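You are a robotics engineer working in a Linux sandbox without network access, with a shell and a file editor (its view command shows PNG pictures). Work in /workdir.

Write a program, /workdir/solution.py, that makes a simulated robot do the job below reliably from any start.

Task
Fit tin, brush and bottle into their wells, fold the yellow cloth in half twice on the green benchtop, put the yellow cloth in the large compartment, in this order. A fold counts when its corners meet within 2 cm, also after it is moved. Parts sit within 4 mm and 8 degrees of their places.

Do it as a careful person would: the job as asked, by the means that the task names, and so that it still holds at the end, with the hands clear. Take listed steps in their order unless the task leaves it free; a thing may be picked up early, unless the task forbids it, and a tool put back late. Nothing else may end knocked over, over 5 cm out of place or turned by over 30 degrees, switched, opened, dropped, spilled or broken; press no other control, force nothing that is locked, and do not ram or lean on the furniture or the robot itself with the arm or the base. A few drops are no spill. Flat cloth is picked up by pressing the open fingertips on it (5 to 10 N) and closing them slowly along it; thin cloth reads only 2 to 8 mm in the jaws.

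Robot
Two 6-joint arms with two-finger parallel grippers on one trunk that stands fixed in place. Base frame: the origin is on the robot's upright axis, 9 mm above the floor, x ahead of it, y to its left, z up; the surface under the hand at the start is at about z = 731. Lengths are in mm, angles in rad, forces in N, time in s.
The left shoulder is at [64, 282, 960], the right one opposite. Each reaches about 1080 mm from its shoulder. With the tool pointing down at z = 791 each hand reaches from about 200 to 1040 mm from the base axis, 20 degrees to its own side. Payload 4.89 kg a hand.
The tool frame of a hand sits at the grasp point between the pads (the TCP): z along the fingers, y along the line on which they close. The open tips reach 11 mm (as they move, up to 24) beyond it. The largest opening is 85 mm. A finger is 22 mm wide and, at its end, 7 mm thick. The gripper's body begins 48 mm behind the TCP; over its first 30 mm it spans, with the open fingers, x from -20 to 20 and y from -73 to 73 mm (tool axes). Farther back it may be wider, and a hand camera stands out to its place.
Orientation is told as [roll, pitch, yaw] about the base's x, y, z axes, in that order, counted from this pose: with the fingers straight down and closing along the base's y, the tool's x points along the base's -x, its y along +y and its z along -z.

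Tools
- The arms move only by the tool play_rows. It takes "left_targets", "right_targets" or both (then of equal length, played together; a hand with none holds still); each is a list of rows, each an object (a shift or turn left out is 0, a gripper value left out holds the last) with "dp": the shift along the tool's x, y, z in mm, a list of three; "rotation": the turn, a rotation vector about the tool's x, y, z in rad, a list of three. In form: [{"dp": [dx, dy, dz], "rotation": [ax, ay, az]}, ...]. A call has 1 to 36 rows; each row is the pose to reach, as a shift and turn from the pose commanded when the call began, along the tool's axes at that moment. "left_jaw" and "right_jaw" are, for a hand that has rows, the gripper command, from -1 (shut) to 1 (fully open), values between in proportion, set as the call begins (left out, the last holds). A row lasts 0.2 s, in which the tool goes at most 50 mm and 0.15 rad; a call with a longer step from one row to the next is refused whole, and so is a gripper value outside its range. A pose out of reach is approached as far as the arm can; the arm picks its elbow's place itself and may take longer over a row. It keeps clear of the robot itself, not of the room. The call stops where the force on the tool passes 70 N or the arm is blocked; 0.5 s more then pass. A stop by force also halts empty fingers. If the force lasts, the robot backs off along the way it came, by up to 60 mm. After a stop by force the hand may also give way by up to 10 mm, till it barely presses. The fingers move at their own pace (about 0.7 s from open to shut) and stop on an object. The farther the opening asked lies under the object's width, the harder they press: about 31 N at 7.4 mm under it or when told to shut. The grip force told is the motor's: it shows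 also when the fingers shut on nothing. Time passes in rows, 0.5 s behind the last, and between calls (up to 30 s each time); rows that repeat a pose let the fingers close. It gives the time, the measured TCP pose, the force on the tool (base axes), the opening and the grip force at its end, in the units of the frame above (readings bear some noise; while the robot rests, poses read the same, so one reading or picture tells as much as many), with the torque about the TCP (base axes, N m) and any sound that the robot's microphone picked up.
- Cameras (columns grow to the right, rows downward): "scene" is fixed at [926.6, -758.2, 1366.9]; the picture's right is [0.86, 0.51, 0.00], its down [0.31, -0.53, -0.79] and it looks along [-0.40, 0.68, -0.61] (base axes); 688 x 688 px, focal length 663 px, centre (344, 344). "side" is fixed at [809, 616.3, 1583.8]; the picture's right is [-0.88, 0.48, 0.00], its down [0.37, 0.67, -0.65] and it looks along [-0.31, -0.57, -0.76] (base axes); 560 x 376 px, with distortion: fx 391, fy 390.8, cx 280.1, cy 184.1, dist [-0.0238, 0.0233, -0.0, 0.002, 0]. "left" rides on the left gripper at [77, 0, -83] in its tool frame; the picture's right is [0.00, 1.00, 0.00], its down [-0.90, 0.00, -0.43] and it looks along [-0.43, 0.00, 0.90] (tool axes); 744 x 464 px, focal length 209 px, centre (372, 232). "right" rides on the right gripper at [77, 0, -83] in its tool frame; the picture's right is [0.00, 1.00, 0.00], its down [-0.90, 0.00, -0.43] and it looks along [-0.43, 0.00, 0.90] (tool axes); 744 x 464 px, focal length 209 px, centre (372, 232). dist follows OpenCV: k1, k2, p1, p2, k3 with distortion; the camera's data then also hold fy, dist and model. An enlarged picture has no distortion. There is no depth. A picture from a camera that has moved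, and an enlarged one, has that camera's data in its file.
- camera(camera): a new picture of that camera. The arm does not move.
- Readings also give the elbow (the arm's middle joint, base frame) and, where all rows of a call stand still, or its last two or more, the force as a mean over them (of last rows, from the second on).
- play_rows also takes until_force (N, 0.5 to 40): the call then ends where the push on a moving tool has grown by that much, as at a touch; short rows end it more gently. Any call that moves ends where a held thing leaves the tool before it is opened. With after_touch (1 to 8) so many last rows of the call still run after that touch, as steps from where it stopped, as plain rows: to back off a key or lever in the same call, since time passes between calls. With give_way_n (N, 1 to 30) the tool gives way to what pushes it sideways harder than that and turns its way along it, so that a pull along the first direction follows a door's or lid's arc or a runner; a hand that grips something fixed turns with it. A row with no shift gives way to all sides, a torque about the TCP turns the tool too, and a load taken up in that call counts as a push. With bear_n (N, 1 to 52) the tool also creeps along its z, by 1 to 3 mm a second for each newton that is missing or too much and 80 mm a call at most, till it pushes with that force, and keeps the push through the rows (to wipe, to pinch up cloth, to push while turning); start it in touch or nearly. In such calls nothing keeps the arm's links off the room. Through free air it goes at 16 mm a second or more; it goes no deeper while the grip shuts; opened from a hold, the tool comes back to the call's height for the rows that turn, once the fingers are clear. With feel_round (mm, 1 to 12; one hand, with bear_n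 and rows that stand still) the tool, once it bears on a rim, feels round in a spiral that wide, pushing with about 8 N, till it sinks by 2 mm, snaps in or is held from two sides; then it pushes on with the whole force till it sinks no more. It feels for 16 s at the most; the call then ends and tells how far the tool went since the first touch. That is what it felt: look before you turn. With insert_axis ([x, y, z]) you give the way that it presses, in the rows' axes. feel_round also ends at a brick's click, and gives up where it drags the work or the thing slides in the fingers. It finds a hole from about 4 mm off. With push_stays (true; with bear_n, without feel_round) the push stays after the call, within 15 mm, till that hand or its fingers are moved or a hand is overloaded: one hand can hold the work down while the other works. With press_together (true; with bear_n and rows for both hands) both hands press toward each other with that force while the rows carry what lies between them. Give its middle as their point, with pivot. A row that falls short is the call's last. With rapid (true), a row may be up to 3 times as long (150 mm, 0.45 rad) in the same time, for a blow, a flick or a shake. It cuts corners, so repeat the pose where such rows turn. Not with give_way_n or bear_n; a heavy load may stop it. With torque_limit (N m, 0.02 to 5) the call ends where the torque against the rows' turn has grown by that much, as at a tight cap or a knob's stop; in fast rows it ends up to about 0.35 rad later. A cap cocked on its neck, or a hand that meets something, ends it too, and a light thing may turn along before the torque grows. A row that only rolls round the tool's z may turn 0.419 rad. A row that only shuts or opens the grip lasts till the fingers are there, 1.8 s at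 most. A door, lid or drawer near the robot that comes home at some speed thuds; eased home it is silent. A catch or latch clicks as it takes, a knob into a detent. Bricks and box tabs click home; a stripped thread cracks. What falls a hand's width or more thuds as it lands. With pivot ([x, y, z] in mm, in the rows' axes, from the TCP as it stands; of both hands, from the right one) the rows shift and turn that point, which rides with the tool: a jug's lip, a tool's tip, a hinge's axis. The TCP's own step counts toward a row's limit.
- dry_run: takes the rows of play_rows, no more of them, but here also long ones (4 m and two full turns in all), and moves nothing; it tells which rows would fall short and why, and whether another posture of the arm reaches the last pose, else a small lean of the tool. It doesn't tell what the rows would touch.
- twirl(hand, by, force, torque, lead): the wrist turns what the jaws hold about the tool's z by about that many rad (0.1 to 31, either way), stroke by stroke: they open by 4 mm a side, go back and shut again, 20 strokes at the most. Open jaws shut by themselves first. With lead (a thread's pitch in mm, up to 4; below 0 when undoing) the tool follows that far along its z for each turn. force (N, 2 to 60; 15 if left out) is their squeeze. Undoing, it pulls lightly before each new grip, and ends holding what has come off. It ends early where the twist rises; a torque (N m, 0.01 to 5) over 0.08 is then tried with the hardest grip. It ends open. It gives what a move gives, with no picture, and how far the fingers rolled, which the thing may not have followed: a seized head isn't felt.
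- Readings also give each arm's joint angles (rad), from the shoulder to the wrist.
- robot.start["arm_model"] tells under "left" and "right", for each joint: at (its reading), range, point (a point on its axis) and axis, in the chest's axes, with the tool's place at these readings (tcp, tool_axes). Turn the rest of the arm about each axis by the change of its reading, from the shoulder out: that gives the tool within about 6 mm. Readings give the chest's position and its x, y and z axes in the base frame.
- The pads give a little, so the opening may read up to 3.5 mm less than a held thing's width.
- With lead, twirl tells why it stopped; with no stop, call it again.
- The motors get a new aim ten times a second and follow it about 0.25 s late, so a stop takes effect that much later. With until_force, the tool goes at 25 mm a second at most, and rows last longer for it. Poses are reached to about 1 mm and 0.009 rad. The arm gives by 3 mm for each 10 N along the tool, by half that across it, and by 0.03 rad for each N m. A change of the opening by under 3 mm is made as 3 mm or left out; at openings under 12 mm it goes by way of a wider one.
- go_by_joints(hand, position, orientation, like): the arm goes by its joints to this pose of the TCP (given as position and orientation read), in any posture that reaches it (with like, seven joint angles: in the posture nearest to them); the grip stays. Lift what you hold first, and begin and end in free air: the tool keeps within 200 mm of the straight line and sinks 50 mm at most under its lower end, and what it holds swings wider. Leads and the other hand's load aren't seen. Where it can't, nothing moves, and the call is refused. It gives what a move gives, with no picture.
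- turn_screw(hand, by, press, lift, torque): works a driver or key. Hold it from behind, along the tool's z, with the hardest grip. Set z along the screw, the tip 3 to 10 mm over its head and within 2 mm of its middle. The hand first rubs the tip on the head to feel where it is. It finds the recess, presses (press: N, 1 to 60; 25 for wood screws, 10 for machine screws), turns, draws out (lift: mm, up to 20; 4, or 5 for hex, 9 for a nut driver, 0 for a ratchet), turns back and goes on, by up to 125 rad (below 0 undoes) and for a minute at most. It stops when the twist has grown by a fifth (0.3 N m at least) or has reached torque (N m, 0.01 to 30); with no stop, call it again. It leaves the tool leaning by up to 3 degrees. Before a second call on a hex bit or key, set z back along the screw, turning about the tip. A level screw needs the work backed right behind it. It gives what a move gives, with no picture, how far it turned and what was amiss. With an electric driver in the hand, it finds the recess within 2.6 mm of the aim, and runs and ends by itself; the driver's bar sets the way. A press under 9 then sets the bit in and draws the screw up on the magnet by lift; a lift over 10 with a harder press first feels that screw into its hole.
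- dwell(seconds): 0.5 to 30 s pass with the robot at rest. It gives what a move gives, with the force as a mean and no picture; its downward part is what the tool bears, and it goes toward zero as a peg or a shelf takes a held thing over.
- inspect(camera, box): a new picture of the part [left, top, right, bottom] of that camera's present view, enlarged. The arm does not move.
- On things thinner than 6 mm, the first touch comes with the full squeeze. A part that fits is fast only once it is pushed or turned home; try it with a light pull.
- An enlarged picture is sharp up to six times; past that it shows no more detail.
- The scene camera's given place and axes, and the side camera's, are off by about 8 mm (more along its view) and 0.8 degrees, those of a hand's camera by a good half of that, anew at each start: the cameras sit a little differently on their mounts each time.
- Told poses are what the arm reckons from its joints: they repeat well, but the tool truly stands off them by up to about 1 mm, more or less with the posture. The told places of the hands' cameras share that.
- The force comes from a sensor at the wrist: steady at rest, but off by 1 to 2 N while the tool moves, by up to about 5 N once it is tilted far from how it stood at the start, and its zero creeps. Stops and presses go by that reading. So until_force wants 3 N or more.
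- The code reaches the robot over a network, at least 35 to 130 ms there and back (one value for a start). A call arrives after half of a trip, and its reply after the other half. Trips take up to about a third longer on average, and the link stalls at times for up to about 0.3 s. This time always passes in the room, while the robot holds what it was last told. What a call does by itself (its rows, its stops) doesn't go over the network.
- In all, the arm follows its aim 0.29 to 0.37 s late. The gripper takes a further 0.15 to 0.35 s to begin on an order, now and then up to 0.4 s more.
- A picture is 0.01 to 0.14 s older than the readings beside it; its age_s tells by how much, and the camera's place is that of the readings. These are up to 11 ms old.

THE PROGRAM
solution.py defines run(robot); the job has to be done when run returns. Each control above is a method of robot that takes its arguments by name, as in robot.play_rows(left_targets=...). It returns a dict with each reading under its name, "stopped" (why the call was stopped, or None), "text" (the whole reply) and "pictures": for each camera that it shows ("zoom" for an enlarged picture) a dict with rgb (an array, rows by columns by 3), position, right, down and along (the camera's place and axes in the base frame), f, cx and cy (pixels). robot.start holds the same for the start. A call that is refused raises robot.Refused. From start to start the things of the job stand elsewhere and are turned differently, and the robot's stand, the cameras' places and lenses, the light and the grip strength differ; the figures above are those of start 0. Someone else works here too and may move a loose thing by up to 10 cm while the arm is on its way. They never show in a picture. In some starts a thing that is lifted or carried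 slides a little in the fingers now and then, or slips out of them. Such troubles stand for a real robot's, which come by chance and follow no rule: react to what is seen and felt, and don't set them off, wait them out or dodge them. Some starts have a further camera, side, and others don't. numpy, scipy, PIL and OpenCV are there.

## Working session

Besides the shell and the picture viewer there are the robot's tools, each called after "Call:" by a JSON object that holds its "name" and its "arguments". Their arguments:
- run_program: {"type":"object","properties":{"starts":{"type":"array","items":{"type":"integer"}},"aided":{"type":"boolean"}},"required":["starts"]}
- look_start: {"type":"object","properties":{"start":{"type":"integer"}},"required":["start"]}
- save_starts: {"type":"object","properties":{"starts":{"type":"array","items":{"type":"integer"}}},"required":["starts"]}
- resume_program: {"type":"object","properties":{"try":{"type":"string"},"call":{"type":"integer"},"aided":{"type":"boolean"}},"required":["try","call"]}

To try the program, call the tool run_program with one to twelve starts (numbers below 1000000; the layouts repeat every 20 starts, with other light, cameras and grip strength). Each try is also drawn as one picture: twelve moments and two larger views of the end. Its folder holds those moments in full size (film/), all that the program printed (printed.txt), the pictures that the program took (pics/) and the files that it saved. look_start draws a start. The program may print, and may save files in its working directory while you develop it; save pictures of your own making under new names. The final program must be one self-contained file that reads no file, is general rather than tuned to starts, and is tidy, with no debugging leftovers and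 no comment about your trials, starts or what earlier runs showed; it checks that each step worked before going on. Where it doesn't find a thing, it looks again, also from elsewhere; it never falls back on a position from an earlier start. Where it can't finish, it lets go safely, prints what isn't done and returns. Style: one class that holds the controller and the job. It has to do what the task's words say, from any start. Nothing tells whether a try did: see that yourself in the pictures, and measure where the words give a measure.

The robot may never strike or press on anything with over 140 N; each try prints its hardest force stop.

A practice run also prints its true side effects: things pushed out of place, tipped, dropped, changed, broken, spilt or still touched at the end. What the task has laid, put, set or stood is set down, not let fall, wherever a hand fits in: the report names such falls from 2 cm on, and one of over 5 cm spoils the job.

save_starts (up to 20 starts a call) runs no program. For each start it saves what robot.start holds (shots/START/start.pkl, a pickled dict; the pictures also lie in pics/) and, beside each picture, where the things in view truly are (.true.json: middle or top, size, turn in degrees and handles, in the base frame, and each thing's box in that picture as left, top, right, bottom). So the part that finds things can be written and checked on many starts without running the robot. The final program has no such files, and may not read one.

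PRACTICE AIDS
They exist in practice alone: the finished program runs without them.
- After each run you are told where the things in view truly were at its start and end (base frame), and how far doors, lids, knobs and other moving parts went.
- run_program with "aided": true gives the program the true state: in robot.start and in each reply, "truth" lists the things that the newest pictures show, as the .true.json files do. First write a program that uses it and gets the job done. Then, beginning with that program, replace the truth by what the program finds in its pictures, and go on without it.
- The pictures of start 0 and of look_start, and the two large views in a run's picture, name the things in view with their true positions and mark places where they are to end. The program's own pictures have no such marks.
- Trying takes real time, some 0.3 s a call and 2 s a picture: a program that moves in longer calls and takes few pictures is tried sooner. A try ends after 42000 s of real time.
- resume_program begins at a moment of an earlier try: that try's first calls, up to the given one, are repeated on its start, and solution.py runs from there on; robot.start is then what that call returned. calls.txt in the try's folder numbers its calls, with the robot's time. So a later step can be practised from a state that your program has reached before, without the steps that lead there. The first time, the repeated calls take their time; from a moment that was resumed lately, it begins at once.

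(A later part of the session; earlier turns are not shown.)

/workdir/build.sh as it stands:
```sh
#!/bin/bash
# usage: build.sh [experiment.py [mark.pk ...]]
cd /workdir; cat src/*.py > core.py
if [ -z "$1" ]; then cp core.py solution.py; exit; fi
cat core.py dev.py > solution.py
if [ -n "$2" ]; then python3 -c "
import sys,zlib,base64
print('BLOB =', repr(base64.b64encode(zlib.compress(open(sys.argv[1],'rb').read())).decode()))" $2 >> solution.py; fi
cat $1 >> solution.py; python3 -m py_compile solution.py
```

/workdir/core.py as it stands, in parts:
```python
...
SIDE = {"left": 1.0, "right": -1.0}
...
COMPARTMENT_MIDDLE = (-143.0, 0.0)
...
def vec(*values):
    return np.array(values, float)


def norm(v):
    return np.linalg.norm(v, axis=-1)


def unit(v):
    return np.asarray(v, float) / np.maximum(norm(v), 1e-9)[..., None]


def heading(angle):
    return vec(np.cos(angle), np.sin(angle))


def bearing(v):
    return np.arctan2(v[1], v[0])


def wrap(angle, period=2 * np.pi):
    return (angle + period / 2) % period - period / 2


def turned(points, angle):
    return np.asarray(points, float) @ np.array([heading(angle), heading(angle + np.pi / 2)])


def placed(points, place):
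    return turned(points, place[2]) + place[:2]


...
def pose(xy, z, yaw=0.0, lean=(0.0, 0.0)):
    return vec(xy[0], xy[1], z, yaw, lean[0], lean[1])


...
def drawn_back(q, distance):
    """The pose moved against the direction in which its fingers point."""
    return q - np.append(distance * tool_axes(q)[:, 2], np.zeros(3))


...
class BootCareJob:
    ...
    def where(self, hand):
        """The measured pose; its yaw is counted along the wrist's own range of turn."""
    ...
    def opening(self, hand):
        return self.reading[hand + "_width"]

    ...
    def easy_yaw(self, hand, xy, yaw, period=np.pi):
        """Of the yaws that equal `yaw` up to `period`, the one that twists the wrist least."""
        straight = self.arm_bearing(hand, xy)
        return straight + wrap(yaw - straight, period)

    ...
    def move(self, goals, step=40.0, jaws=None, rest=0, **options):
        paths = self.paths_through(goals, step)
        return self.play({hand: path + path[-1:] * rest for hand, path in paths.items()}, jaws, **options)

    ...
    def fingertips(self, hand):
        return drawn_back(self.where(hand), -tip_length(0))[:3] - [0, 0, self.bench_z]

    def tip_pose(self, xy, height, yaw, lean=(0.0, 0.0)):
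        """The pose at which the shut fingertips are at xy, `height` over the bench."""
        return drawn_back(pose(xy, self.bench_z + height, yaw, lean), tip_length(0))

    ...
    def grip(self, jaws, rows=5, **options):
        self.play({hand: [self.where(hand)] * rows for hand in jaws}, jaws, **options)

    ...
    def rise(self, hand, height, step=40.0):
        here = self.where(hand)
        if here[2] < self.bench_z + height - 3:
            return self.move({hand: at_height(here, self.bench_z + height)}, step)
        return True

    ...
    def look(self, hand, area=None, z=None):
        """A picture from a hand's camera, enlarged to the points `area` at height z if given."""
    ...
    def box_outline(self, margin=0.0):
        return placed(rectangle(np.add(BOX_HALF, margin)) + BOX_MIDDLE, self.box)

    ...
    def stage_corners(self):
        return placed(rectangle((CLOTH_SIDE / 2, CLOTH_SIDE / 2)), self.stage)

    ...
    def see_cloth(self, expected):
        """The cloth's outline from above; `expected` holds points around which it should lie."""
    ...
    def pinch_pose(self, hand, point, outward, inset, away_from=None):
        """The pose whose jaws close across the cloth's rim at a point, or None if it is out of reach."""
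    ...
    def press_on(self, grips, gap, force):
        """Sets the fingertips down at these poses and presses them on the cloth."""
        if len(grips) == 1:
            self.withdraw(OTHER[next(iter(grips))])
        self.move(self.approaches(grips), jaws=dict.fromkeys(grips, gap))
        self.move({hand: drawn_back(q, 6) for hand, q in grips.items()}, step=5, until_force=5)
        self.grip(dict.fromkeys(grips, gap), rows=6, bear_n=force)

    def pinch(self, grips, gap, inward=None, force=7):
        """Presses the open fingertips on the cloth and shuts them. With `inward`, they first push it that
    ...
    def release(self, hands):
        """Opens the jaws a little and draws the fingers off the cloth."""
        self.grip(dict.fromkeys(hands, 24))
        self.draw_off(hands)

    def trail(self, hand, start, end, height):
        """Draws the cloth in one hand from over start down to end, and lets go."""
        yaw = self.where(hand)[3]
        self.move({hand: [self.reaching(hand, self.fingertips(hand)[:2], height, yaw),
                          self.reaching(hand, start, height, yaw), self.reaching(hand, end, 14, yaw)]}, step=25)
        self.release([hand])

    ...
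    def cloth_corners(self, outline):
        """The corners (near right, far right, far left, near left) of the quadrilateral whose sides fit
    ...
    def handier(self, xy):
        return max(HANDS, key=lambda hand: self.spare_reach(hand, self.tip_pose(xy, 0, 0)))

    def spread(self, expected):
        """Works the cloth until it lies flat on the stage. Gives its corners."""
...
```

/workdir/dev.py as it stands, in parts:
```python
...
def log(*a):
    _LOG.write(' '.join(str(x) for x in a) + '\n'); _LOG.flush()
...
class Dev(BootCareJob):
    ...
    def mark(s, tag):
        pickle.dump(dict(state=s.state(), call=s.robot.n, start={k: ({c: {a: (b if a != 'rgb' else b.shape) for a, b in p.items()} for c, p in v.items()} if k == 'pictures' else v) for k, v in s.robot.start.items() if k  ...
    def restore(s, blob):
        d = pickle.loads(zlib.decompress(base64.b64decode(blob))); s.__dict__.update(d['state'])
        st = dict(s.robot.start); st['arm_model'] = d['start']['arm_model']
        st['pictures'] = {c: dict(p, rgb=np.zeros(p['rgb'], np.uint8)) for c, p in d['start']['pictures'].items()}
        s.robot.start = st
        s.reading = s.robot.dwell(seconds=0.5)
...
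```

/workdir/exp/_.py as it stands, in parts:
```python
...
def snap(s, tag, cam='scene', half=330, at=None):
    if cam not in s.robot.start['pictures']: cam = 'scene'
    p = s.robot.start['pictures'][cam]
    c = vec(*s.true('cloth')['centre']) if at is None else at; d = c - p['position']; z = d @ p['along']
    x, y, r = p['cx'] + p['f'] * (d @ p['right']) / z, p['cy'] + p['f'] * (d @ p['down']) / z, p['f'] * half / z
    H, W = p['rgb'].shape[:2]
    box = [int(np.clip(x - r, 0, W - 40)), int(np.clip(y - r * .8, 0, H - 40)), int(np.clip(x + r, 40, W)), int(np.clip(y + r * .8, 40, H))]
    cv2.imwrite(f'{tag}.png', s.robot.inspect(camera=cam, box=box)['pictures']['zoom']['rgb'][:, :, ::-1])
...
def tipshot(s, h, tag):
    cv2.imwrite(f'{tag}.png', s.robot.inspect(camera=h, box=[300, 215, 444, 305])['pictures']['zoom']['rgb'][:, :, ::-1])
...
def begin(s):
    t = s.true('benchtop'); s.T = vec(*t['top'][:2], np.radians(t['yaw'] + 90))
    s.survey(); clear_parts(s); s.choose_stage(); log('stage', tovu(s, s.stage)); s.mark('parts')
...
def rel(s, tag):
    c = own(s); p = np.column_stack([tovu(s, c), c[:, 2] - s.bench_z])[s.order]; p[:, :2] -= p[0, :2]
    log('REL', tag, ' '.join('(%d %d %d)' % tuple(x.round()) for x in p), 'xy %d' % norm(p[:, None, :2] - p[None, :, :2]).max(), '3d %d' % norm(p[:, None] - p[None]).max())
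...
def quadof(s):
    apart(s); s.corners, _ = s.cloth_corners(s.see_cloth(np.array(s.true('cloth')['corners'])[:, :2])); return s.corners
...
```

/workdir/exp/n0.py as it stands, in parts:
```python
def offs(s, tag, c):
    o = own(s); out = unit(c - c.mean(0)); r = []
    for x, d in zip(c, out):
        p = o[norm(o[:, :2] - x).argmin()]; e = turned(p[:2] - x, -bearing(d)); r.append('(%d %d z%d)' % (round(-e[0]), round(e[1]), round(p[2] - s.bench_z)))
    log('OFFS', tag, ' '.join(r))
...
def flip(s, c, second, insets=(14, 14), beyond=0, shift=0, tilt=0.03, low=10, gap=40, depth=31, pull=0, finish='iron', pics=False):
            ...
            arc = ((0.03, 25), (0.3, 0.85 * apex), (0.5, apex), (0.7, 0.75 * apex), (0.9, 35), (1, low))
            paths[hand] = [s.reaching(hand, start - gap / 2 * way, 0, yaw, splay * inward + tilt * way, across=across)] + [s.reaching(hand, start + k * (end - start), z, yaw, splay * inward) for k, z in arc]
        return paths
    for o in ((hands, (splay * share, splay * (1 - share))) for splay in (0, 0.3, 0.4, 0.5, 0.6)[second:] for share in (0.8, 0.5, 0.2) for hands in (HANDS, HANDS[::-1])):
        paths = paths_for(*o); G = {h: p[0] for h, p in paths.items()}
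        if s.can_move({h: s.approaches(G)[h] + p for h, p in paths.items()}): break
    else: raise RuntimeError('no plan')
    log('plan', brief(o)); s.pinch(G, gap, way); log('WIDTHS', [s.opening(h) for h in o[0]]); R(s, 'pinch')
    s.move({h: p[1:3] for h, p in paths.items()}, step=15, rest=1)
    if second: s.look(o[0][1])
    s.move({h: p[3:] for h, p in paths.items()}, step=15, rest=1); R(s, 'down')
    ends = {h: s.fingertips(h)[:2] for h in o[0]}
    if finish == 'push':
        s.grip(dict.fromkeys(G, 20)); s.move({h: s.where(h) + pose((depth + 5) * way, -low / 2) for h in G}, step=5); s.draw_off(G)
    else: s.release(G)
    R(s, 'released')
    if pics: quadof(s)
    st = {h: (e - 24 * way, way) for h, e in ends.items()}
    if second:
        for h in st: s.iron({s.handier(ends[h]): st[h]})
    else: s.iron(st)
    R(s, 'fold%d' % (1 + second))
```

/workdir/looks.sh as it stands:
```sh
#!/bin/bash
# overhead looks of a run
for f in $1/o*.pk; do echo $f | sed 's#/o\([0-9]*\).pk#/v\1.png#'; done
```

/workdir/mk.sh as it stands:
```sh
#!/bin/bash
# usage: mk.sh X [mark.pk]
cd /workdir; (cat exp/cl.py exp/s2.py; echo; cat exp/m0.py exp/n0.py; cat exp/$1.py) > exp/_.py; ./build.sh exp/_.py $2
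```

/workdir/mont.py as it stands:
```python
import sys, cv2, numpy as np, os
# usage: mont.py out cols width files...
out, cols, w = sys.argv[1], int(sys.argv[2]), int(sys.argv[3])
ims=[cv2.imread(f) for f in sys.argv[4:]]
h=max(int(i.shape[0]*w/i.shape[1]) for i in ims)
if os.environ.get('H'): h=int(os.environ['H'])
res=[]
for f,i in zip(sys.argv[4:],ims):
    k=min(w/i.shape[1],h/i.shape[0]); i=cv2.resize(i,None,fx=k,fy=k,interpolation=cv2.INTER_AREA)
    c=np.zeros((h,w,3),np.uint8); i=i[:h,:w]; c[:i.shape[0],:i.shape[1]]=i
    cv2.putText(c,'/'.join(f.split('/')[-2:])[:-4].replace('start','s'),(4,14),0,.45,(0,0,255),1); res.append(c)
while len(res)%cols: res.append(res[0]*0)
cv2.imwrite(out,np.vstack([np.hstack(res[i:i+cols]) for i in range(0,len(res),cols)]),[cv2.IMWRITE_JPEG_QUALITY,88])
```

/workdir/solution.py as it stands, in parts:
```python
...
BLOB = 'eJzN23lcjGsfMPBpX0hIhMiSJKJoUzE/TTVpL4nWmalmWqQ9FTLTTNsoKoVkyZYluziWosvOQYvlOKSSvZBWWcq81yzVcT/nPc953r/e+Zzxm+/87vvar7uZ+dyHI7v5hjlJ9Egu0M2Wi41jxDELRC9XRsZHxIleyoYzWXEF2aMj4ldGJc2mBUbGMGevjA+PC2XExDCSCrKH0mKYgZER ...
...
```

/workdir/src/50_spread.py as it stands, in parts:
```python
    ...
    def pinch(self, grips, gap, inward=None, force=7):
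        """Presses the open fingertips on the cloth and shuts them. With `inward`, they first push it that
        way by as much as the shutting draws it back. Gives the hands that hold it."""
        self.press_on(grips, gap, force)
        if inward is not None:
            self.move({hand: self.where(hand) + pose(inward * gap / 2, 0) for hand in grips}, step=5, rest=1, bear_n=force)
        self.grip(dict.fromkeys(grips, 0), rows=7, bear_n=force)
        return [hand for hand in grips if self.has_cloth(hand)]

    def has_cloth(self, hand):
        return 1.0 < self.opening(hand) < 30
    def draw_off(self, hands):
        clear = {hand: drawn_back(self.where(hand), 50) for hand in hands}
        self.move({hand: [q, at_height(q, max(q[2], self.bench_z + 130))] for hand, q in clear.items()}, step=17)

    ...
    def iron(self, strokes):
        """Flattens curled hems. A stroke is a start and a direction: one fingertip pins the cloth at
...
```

View /workdir/view/m.jpg

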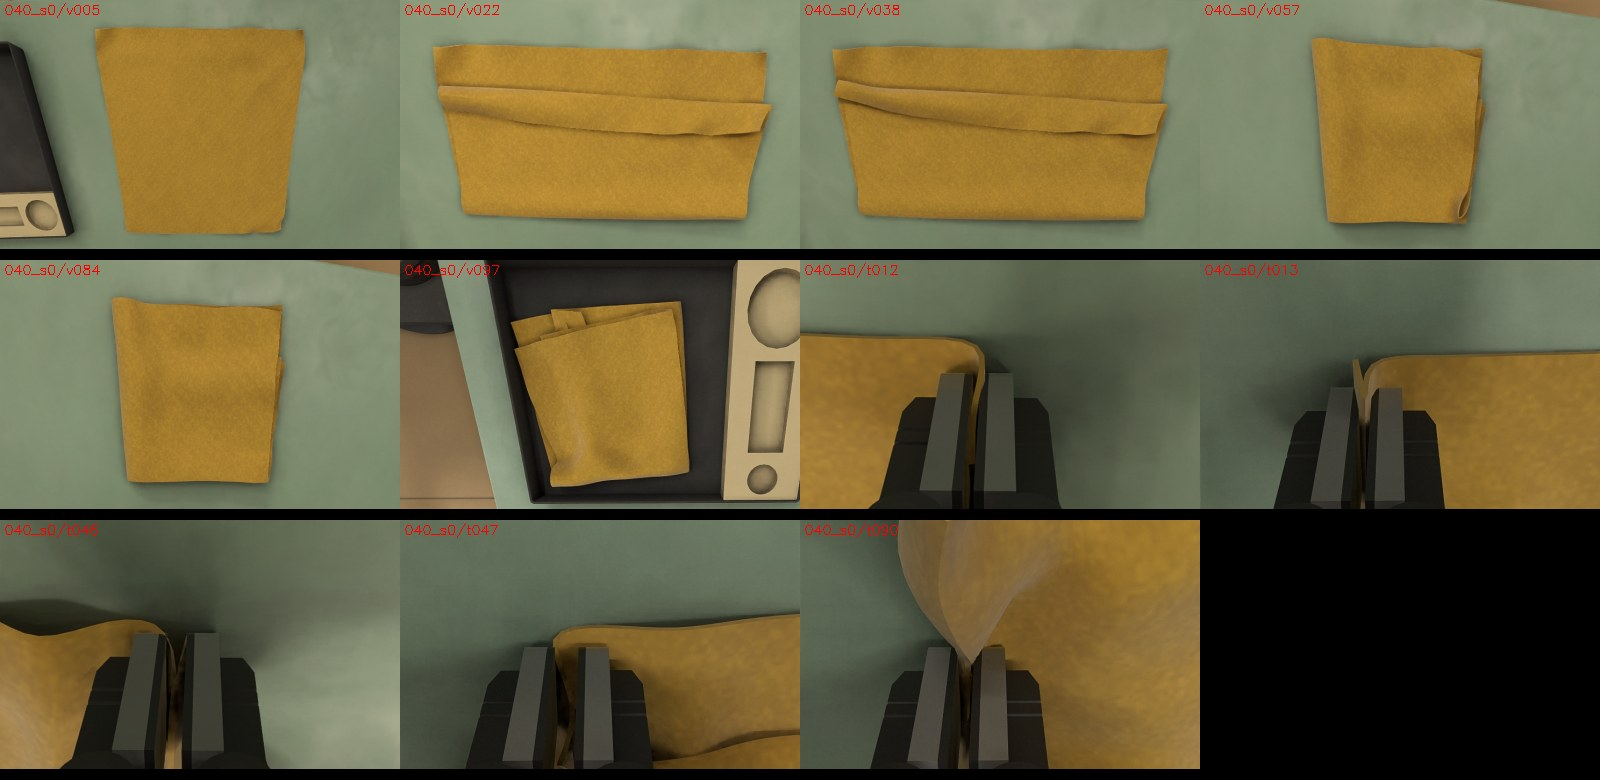

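```bash
cd /workdir && cat >> exp/n0.py <<'EOF'
def stow3(s, c, mode):
    out = unit(c[1] - c[3]); h = 'right'; M = placed(COMPARTMENT_MIDDLE, s.box); D = heading(s.box[2] - np.pi / 4); turn = wrap(bearing(D) - bearing(out))
    if mode[0] == 't': g = c[1] - 18 * out; yaw = s.easy_yaw(h, g, bearing(out), 2 * np.pi); s.pinch({h: s.tip_pose(g, 0, yaw)}, 60)
    else: g = c[1] - 14 * out; yaw = s.easy_yaw(h, g, bearing(out) + np.pi / 2, 2 * np.pi); s.pinch({h: s.tip_pose(g, 0, yaw, -0.1 * out)}, 40)
    rel(s, 'pinched')
    if mode[1] == 'h':
        s.move({h: [s.tip_pose(g - 20 * out, 100, yaw), s.tip_pose(g - 110 * out, 250, yaw)]}, step=20, rest=1); rel(s, 'hanging'); snap(s, 't900', half=170)
        s.move({h: [s.tip_pose(M - 105 * D, 250, yaw + turn)]}, step=25, rest=3)
        s.move({h: [s.tip_pose(M + x * D, z, yaw + turn) for x, z in ((-105, 215), (-70, 170), (45, 60), (95, 16))]}, step=15, rest=1)
    else:
        s.move({h: [s.tip_pose(g, 60, yaw)] + [s.tip_pose(placed(p, vec(*M, s.box[2])), z, yaw + turn) for p, z in (((0, 120), 75), ((0, 30), 70), ((40, -35), 35), ((67, -67), 16))]}, step=15, rest=1)
    rel(s, 'laid'); s.release([h]); rel(s, 'stowed'); s.see_cloth(s.box_outline())
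EOF
cat > exp/n1.py <<'EOF'
@guarded
def run(s):
    s.restore(BLOB); s.k = 0
    c = quadof(s); offs(s, 'flat', c); s.folding = 1
    flip(s, c, 0, shift=7, pics=1, gap=44, depth=34, finish='push'); c = quadof(s)
    if abs(norm(c[0] - c[1]) - 160) > 20: return
    flip(s, c, 1, tilt=0.06, low=16, beyond=4, pics=1, gap=44, depth=34, finish='push'); c = quadof(s); s.mark('twice')
    if abs(norm(c[0] - c[3]) - 160) > 20: return
    stow3(s, c, 'th')
EOF
./mk.sh n1 runs/020_start0/mark_flat.pk
```

```text
(no output)
```

Call:
{"name": "resume_program", "arguments": {"try": "020_start0", "call": 259, "aided": true}}

```text
start 0: the program ran to its end; ended at 979 s after 101 calls; force stops 0; side effects: none; picture: runs/041_start0/film.png
truly, at the start (base frame, mm): red balm tin middle [557.0, 405.0, 743.0], turned 30.0 degrees; boot brush middle [581.0, 296.0, 745.0], turned 75.0 degrees; small oil bottle middle [532.0, 163.0, 764.0], turned -27.0 degrees; yellow cloth middle [764.0, 230.0, 752.0], its own corners [[713.0, 371.0, 736.0], [737.0, 219.0, 731.0], [889.0, 146.0, 731.0], [675.0, 188.0, 731.0]], 28% lying open; green benchtop top [816.0, -4.0, 731.0], turned -86.0 degrees; large compartment top [644.0, -351.0, 735.0], turned -86.0 degrees; black care box middle [684.0, -348.0, 746.0], turned -86.0 degrees
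truly, at the end (base frame, mm): red balm tin middle [557.0, 405.0, 743.0], turned 30.0 degrees; boot brush middle [476.0, 543.0, 745.0], turned 35.0 degrees; small oil bottle middle [576.0, 549.0, 764.0], turned 20.0 degrees; yellow cloth middle [649.0, -350.0, 747.0], its own corners [[576.0, -267.0, 735.0], [592.0, -278.0, 735.0], [602.0, -271.0, 741.0], [573.0, -278.0, 748.0]], 24% lying open; green benchtop top [816.0, -4.0, 731.0], turned -86.0 degrees; large compartment top [644.0, -351.0, 735.0], turned -86.0 degrees; black care box middle [684.0, -348.0, 746.0], turned -86.0 degrees
```

```bash
cd /workdir && d=$(ls -d runs/* | tail -1); echo $d; cut -c1-210 $d/log.txt | grep -v "pinch:\|iron"; H=260 python3 mont.py view/m.jpg 4 400 $(./looks.sh $d) $d/t*.png
```

```text
runs/041_start0
SEE [5 752s] (-6 -123 0) (-5 187 8) (-305 189 10) (-317 -111 6) open 1.0 quad [314. 315. 308. 310.] stray 8 [5. 3. 8. 7.] 
OFFS flat (4 -1 z7) (-2 -4 z0) (8 7 z9) (6 6 z11)
plan ((left, right), (0.00, 0.00))
WIDTHS [2.0, 2.3]
REL pinch (0 0 10) (281 -10 25) (279 -10 1) (0 0 7)
REL down (0 0 10) (39 6 34) (31 0 10) (0 0 8)
REL released (0 0 8) (16 8 1) (1 3 17) (0 0 1)
SEE [23 796s] (-317 -107 16) (-301 199 0) (-317 191 7) (-318 -110 0) open 0.51 quad [319. 155. 317. 154.] stray 11 [ 4.  4.  1. 11.] [16, 19, 299, 302, 307, 310]
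REL fold1 (0 0 7) (15 9 1) (1 2 14) (0 0 2)
SEE [39 832s] (-316 -109 13) (-300 202 0) (-315 193 6) (-317 -111 1) open 0.51 quad [320. 156. 317. 153.] stray 9 [3. 4. 1. 9.] [12, 18, 303, 305, 312, 314]
plan ((left, right), (0.24, 0.06))
WIDTHS [4.3, 3.6]
REL pinch (0 0 7) (15 8 1) (-12 -276 20) (3 -276 5) xy 285 3d 285
REL down (0 0 7) (15 10 3) (-4 -21 33) (9 -23 18) xy 36 3d 47
REL released (0 0 4) (13 9 0) (-3 14 4) (4 7 18) xy 16 3d 19
SEE [59 883s] (-313 222 3) (-297 217 0) (-310 208 3) (-305 214 17) open 0.26 quad [163. 161. 155. 160.] stray 9 [1. 1. 9. 7.] [15, 16, 16, 17, 18, 20]
REL fold2 (0 0 2) (12 9 0) (-3 15 0) (-3 13 14) xy 15 3d 20
SEE [86 938s] (-313 224 0) (-298 218 0) (-310 209 1) (-313 222 13) open 0.26 quad [159. 160. 161. 160.] stray 5 [0. 1. 5. 3.] [14, 15, 16, 16, 18, 21]
MARK twice call 86
REL pinched (0 0 2) (13 8 0) (-2 15 0) (-2 9 12) xy 16 3d 19
REL hanging (0 0 77) (5 24 97) (-14 25 87) (-25 27 98) xy 36 3d 42
REL laid (0 0 10) (-10 -6 4) (-27 6 4) (-29 -4 16) xy 29 3d 30
REL stowed (0 0 10) (-10 -6 4) (-26 6 4) (-29 -5 17) xy 29 3d 30
SEE [101 978s] (-257 -245 3) (-242 -257 3) (-232 -251 9) (-261 -256 16) open 0.24 quad [162. 151. 148. 155.] stray 10 [ 3.  2.  1. 10.] [14, 17, 19, 23, 27, 31]
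END 978.5 real 651.8049097061157 cpu 2.030520101
```

View /workdir/view/m.jpg

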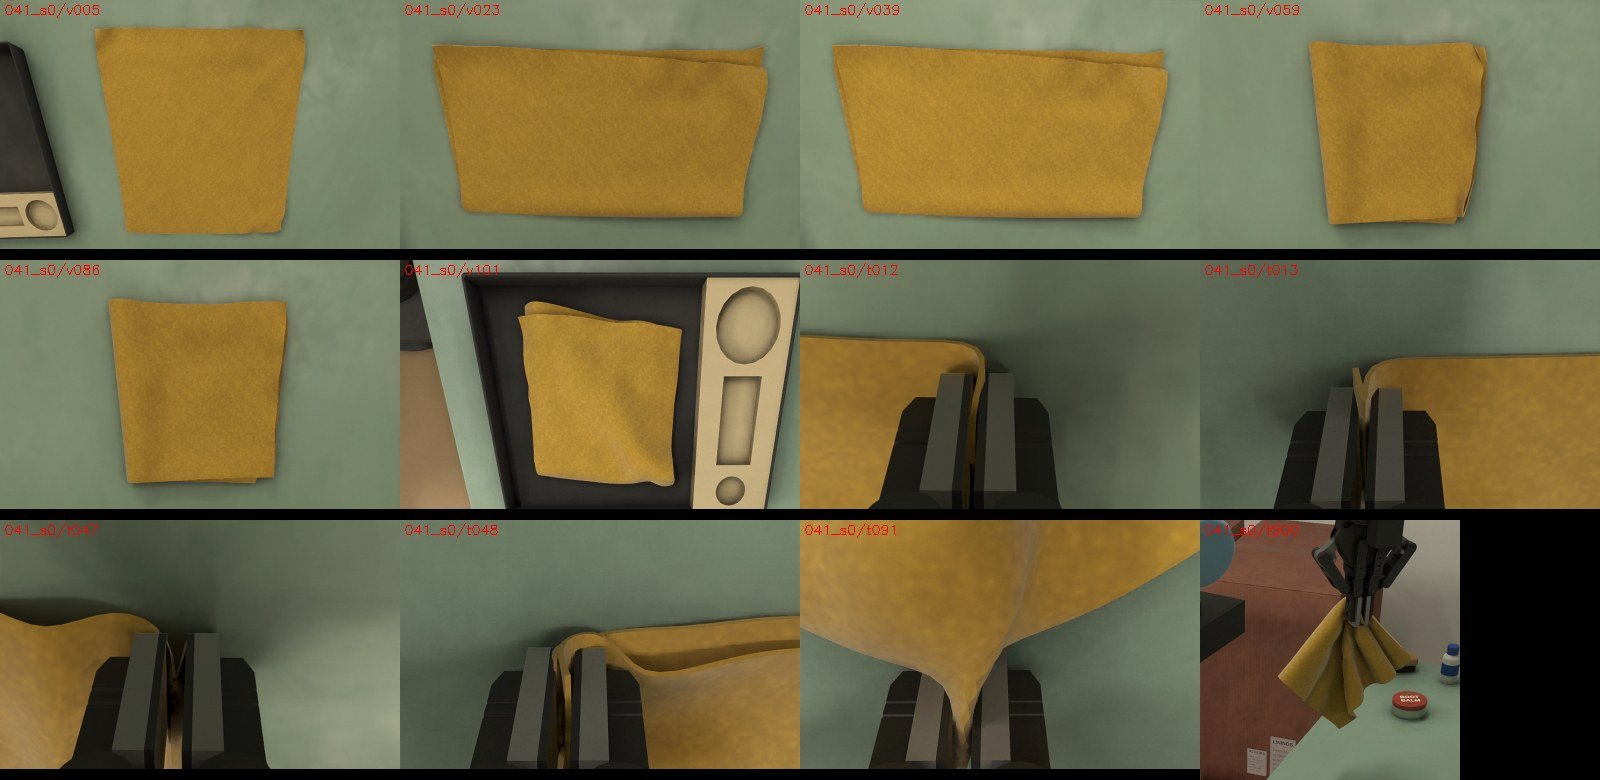

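```bash
cd /workdir && python3 - <<'EOF'
p='exp/n0.py'; t=open(p).read()
a=t.index("    R(s, 'released')"); b=t.index("    R(s, 'fold%d'")
t=t[:a]+t[b:]
t=t.replace("    if second: s.look(o[0][1])\n","").replace("    s.move({h: p[1:3] for h, p in paths.items()}, step=15, rest=1)\n","").replace("p[3:] for h","p[1:] for h")
t=t.replace("s.tip_pose(g, 60, yaw)]","s.tip_pose(g, 45, yaw)]").replace("((0, 120), 75), ((0, 30), 70)","((20, 120), 62), ((20, 20), 58)").replace("(40, -35), 35","(45, -35), 35")
t+='''
def crease(s, c):
    h = 'right'
    for a, b in ((c[1], c[0]), (c[1], c[2])):
        d = unit(b - a); n = turned(d, np.pi / 2); n *= np.sign(n @ (c.mean(0) - a))
        for k in (0.45, 0.62):
            p = a + k * (b - a) + 8 * n; s.press_on({h: s.tip_pose(p, 0, s.easy_yaw(h, p, bearing(n)))}, 60, 12); s.move({h: drawn_back(s.where(h), 40)}, step=15)
    s.rise(h, 130); rel(s, 'creased')
def stow4(s, c, mode):
    h = 'right'; spine, left = (c[0] + c[1]) / 2, unit(c[2] + c[3] - c[0] - c[1])
    if mode == 'step':
        gap, depth = 36, 24; yaw = s.easy_yaw(h, spine, bearing(left) + np.pi / 2)
        s.press_on({h: s.tip_pose(spine + (depth - gap / 2) * left, 0, yaw, 0.12 * left)}, gap, 7)
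        for w in (27, 18, 9, 0): s.move({h: s.where(h) + pose(left * gap / 8, 0)}, jaws={h: w}, rest=1, bear_n=7)
        s.grip({h: 0}, rows=4, bear_n=7); tipshot(s, h, f't{s.robot.n:03d}')
    else:
        depth = 6; yaw = s.easy_yaw(h, spine, bearing(-left), 2 * np.pi); s.pinch({h: s.tip_pose(spine + depth * left, 0, yaw)}, 40)
    log('WIDTH', s.opening(h)); rel(s, 'pinched')
    middle, inward = placed(COMPARTMENT_MIDDLE, s.box), heading(s.box[2] - np.pi / 2); turn = wrap(bearing(-inward) - bearing(left))
    s.move({h: [s.tip_pose(spine, 25, yaw)] + [s.tip_pose(middle + x * inward, z, yaw + turn) for x, z in ((-150, 52), (-40, 48), (10, 30), (90 - depth, 16))]}, step=15, rest=1)
    rel(s, 'laid'); s.release([h]); rel(s, 'stowed'); s.see_cloth(s.box_outline())
def reopen2(s):
    c, _ = s.cloth_corners(s.last); out = unit(c[3] - c[1]); h = s.handier(c[3]); s.chosen = None
    if s.pinch({h: s.pinch_pose(h, c[3], out, 60)}, 36, None, 6):
        s.trail(h, placed((30, -SIDE[h] * 160), s.stage), placed((30, SIDE[h] * 180), s.stage), 400)
    else: s.release([h])
'''
open(p,'w').write(t)
EOF
cat > exp/n2.py <<'EOF'
@guarded
def run(s):
    s.restore(BLOB) if 'BLOB' in globals() else begin(s)
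    expected = s.heap
    for cycle in range(5):
        s.folding = 0; s.k = 0
        c = s.corners = s.spread(expected) if cycle or 'BLOB' not in globals() else s.corners
        offs(s, 'flat', c); s.mark(f'flat{cycle}'); s.folding = 1
        flip(s, c, 0, gap=44, depth=32, finish='push'); c = quadof(s)
        if abs(norm(c[0] - c[1]) - 160) < 20:
            flip(s, c, 1, tilt=0.06, low=16, beyond=-5, gap=44, depth=33, finish='push'); c = quadof(s); s.mark(f'twice{cycle}')
            if abs(norm(c - np.roll(c, 1, 0)) - 160).max() < 25:
                v = (START + cycle) % 6; log('VARIANT', v)
                if v >= 3: crease(s, c); c = quadof(s)
                stow3(s, c, 'td') if v % 3 == 0 else stow4(s, c, ('step', 'tan')[v % 3 - 1])
        if s.reading['time'] > 1050 and 'BLOB' not in globals(): break
        reopen2(s); expected = s.stage_corners()
        if 'BLOB' in globals(): quadof(s); break
EOF
sed 's/v = (START + cycle) % 6/v = 4/' exp/n2.py > exp/n1.py; ./mk.sh n1 runs/020_start0/mark_flat.pk
```

```text
(no output)
```

Call:
{"name": "resume_program", "arguments": {"try": "020_start0", "call": 259, "aided": true}}

```text
start 0: the program ran to its end; ended at 975 s after 90 calls; force stops 0; side effects: none; picture: runs/042_start0/film.png
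truly, at the start (base frame, mm): red balm tin middle [557.0, 405.0, 743.0], turned 30.0 degrees; boot brush middle [581.0, 296.0, 745.0], turned 75.0 degrees; small oil bottle middle [532.0, 163.0, 764.0], turned -27.0 degrees; yellow cloth middle [764.0, 230.0, 752.0], its own corners [[713.0, 371.0, 736.0], [737.0, 219.0, 731.0], [889.0, 146.0, 731.0], [675.0, 188.0, 731.0]], 28% lying open; green benchtop top [816.0, -4.0, 731.0], turned -86.0 degrees; large compartment top [644.0, -351.0, 735.0], turned -86.0 degrees; black care box middle [684.0, -348.0, 746.0], turned -86.0 degrees
truly, at the end (base frame, mm): red balm tin middle [557.0, 405.0, 743.0], turned 30.0 degrees; boot brush middle [476.0, 543.0, 745.0], turned 35.0 degrees; small oil bottle middle [576.0, 549.0, 764.0], turned 20.0 degrees; yellow cloth middle [701.0, -2.0, 742.0], its own corners [[591.0, 42.0, 745.0], [760.0, 172.0, 739.0], [651.0, 20.0, 733.0], [661.0, -186.0, 742.0]], 39% lying open; green benchtop top [816.0, -4.0, 731.0], turned -86.0 degrees; large compartment top [644.0, -351.0, 735.0], turned -86.0 degrees; black care box middle [684.0, -348.0, 746.0], turned -86.0 degrees
```

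```bash
cd /workdir && d=$(ls -d runs/* | tail -1); echo $d; cut -c1-210 $d/log.txt | grep -v "pinch:\|iron"
```

```text
runs/042_start0
OFFS flat (4 -1 z7) (-2 -4 z0) (8 7 z9) (6 6 z11)
MARK flat0 call 1
plan ((left, right), (0.00, 0.00))
WIDTHS [1.6, 2.3]
REL pinch (0 0 10) (284 -7 11) (280 -9 1) (0 0 7)
REL down (0 0 10) (36 3 17) (35 -4 6) (0 0 8)
REL fold1 (0 0 7) (16 -2 3) (15 -1 19) (0 0 4)
SEE [18 786s] (-351 -109 18) (-305 192 2) (-321 194 6) (-366 -108 3) open 0.51 quad [314. 154. 314. 154.] stray 12 [12.  3.  3.  1.] [17, 21, 306, 306, 307, 308]
plan ((left, right), (0.24, 0.06))
   STOP 26 stopped in row 1 (left hand): the held thing left the tool; the commanded pose is now the measured one
WIDTHS [3.2, 4.3]
REL pinch (0 0 7) (17 -1 2) (-29 -277 23) (-28 -279 5) xy 281 3d 281
REL down (0 0 7) (17 3 1) (4 -38 30) (7 -40 11) xy 43 3d 52
REL fold2 (0 0 5) (16 2 1) (0 -3 6) (5 -24 15) xy 28 3d 31
SEE [36 833s] (-321 201 5) (-305 206 0) (-321 204 4) (-316 180 14) open 0.27 quad [156. 164. 155. 160.] stray 7 [3. 1. 2. 7.] [3, 17, 18, 24, 27, 32]
MARK twice0 call 36
VARIANT 4
REL creased (0 0 6) (15 3 1) (-2 -3 5) (4 -24 15) xy 29 3d 32
SEE [58 882s] (-325 199 4) (-308 205 0) (-323 202 5) (-319 177 14) open 0.27 quad [155. 162. 159. 164.] stray 9 [2. 2. 4. 9.] [4, 16, 19, 25, 26, 33]
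WIDTH 2.3
REL pinched (0 0 6) (17 3 1) (-1 -3 6) (-1 -28 17) xy 35 3d 39
REL laid (0 0 9) (12 3 6) (1 -3 9) (0 -37 20) xy 41 3d 44
REL stowed (0 0 9) (12 3 6) (1 -3 9) (0 -37 20) xy 41 3d 44
SEE [74 922s] (-274 -248 8) (-263 -242 5) (-275 -245 8) (-275 -282 19) open 0.28 quad [179. 165. 162. 162.] stray 9 [9. 4. 2. 5.] [3, 13, 13, 36, 39, 44]
  trail
SEE [90 975s] (-221 61 13) (-43 179 7) (-162 35 1) (-167 -170 10) open 0.39 quad [112. 345. 407. 132.] stray inf  [65, 187, 206, 213, 239, 371]
END 975.0 real 643.1219973564148 cpu 1.973971563
```

```bash
cd /workdir && python3 - <<'EOF'
p='exp/n0.py'; t=open(p).read()
a=t.index("    s.move({h: p[1:] for h"); b=t.index("    R(s, 'fold%d'")
t=t[:a]+'''    s.move({h: p[1] for h, p in paths.items()}, step=6, rest=2)
    if not s.move({h: p[2:] for h, p in paths.items()}, step=15, rest=1): log('LOST', [s.opening(h) for h in o[0]]); s.release(G); return
    R(s, 'down'); ends = {h: s.fingertips(h)[:2] for h in o[0]}
    s.grip(dict.fromkeys(G, 20)); s.move({h: paths[h][-1] + pose(36 * way, -4) for h in G}, step=5); s.draw_off(G); R(s, 'released')
    st = {h: (e - 18 * way, way) for h, e in ends.items()}
    if second: s.iron({'left': st[o[0][1]]})
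    else: s.iron(st)
'''+t[b:]
open(p,'w').write(t)
p='src/50_spread.py'; t=open(p).read()
t=t.replace('''        self.grip(dict.fromkeys(grips, 0), rows=7, bear_n=force)
''','''        self.grip(dict.fromkeys(grips, 0), rows=7, bear_n=force)
        if self.reading["stopped"]:
            self.grip(dict.fromkeys(grips, 0), bear_n=force)
''')
open(p,'w').write(t)
EOF
sed -i 's/beyond=-5/beyond=0/; s/depth=32, finish/depth=32, low=11, finish/' exp/n2.py; ./mk.sh n2; sed -n '/^def flip/,/^def stow3/p' exp/n0.py | tail -14
```

```text
    for o in ((hands, (splay * share, splay * (1 - share))) for splay in (0, 0.3, 0.4, 0.5, 0.6)[second:] for share in (0.8, 0.5, 0.2) for hands in (HANDS, HANDS[::-1])):
        paths = paths_for(*o); G = {h: p[0] for h, p in paths.items()}
        if s.can_move({h: s.approaches(G)[h] + p for h, p in paths.items()}): break
    else: raise RuntimeError('no plan')
    log('plan', brief(o)); s.pinch(G, gap, way); log('WIDTHS', [s.opening(h) for h in o[0]]); R(s, 'pinch')
    s.move({h: p[1] for h, p in paths.items()}, step=6, rest=2)
    if not s.move({h: p[2:] for h, p in paths.items()}, step=15, rest=1): log('LOST', [s.opening(h) for h in o[0]]); s.release(G); return
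    R(s, 'down'); ends = {h: s.fingertips(h)[:2] for h in o[0]}
    s.grip(dict.fromkeys(G, 20)); s.move({h: paths[h][-1] + pose(36 * way, -4) for h in G}, step=5); s.draw_off(G); R(s, 'released')
    st = {h: (e - 18 * way, way) for h, e in ends.items()}
    if second: s.iron({'left': st[o[0][1]]})
    else: s.iron(st)
    R(s, 'fold%d' % (1 + second))
def stow3(s, c, mode):
```

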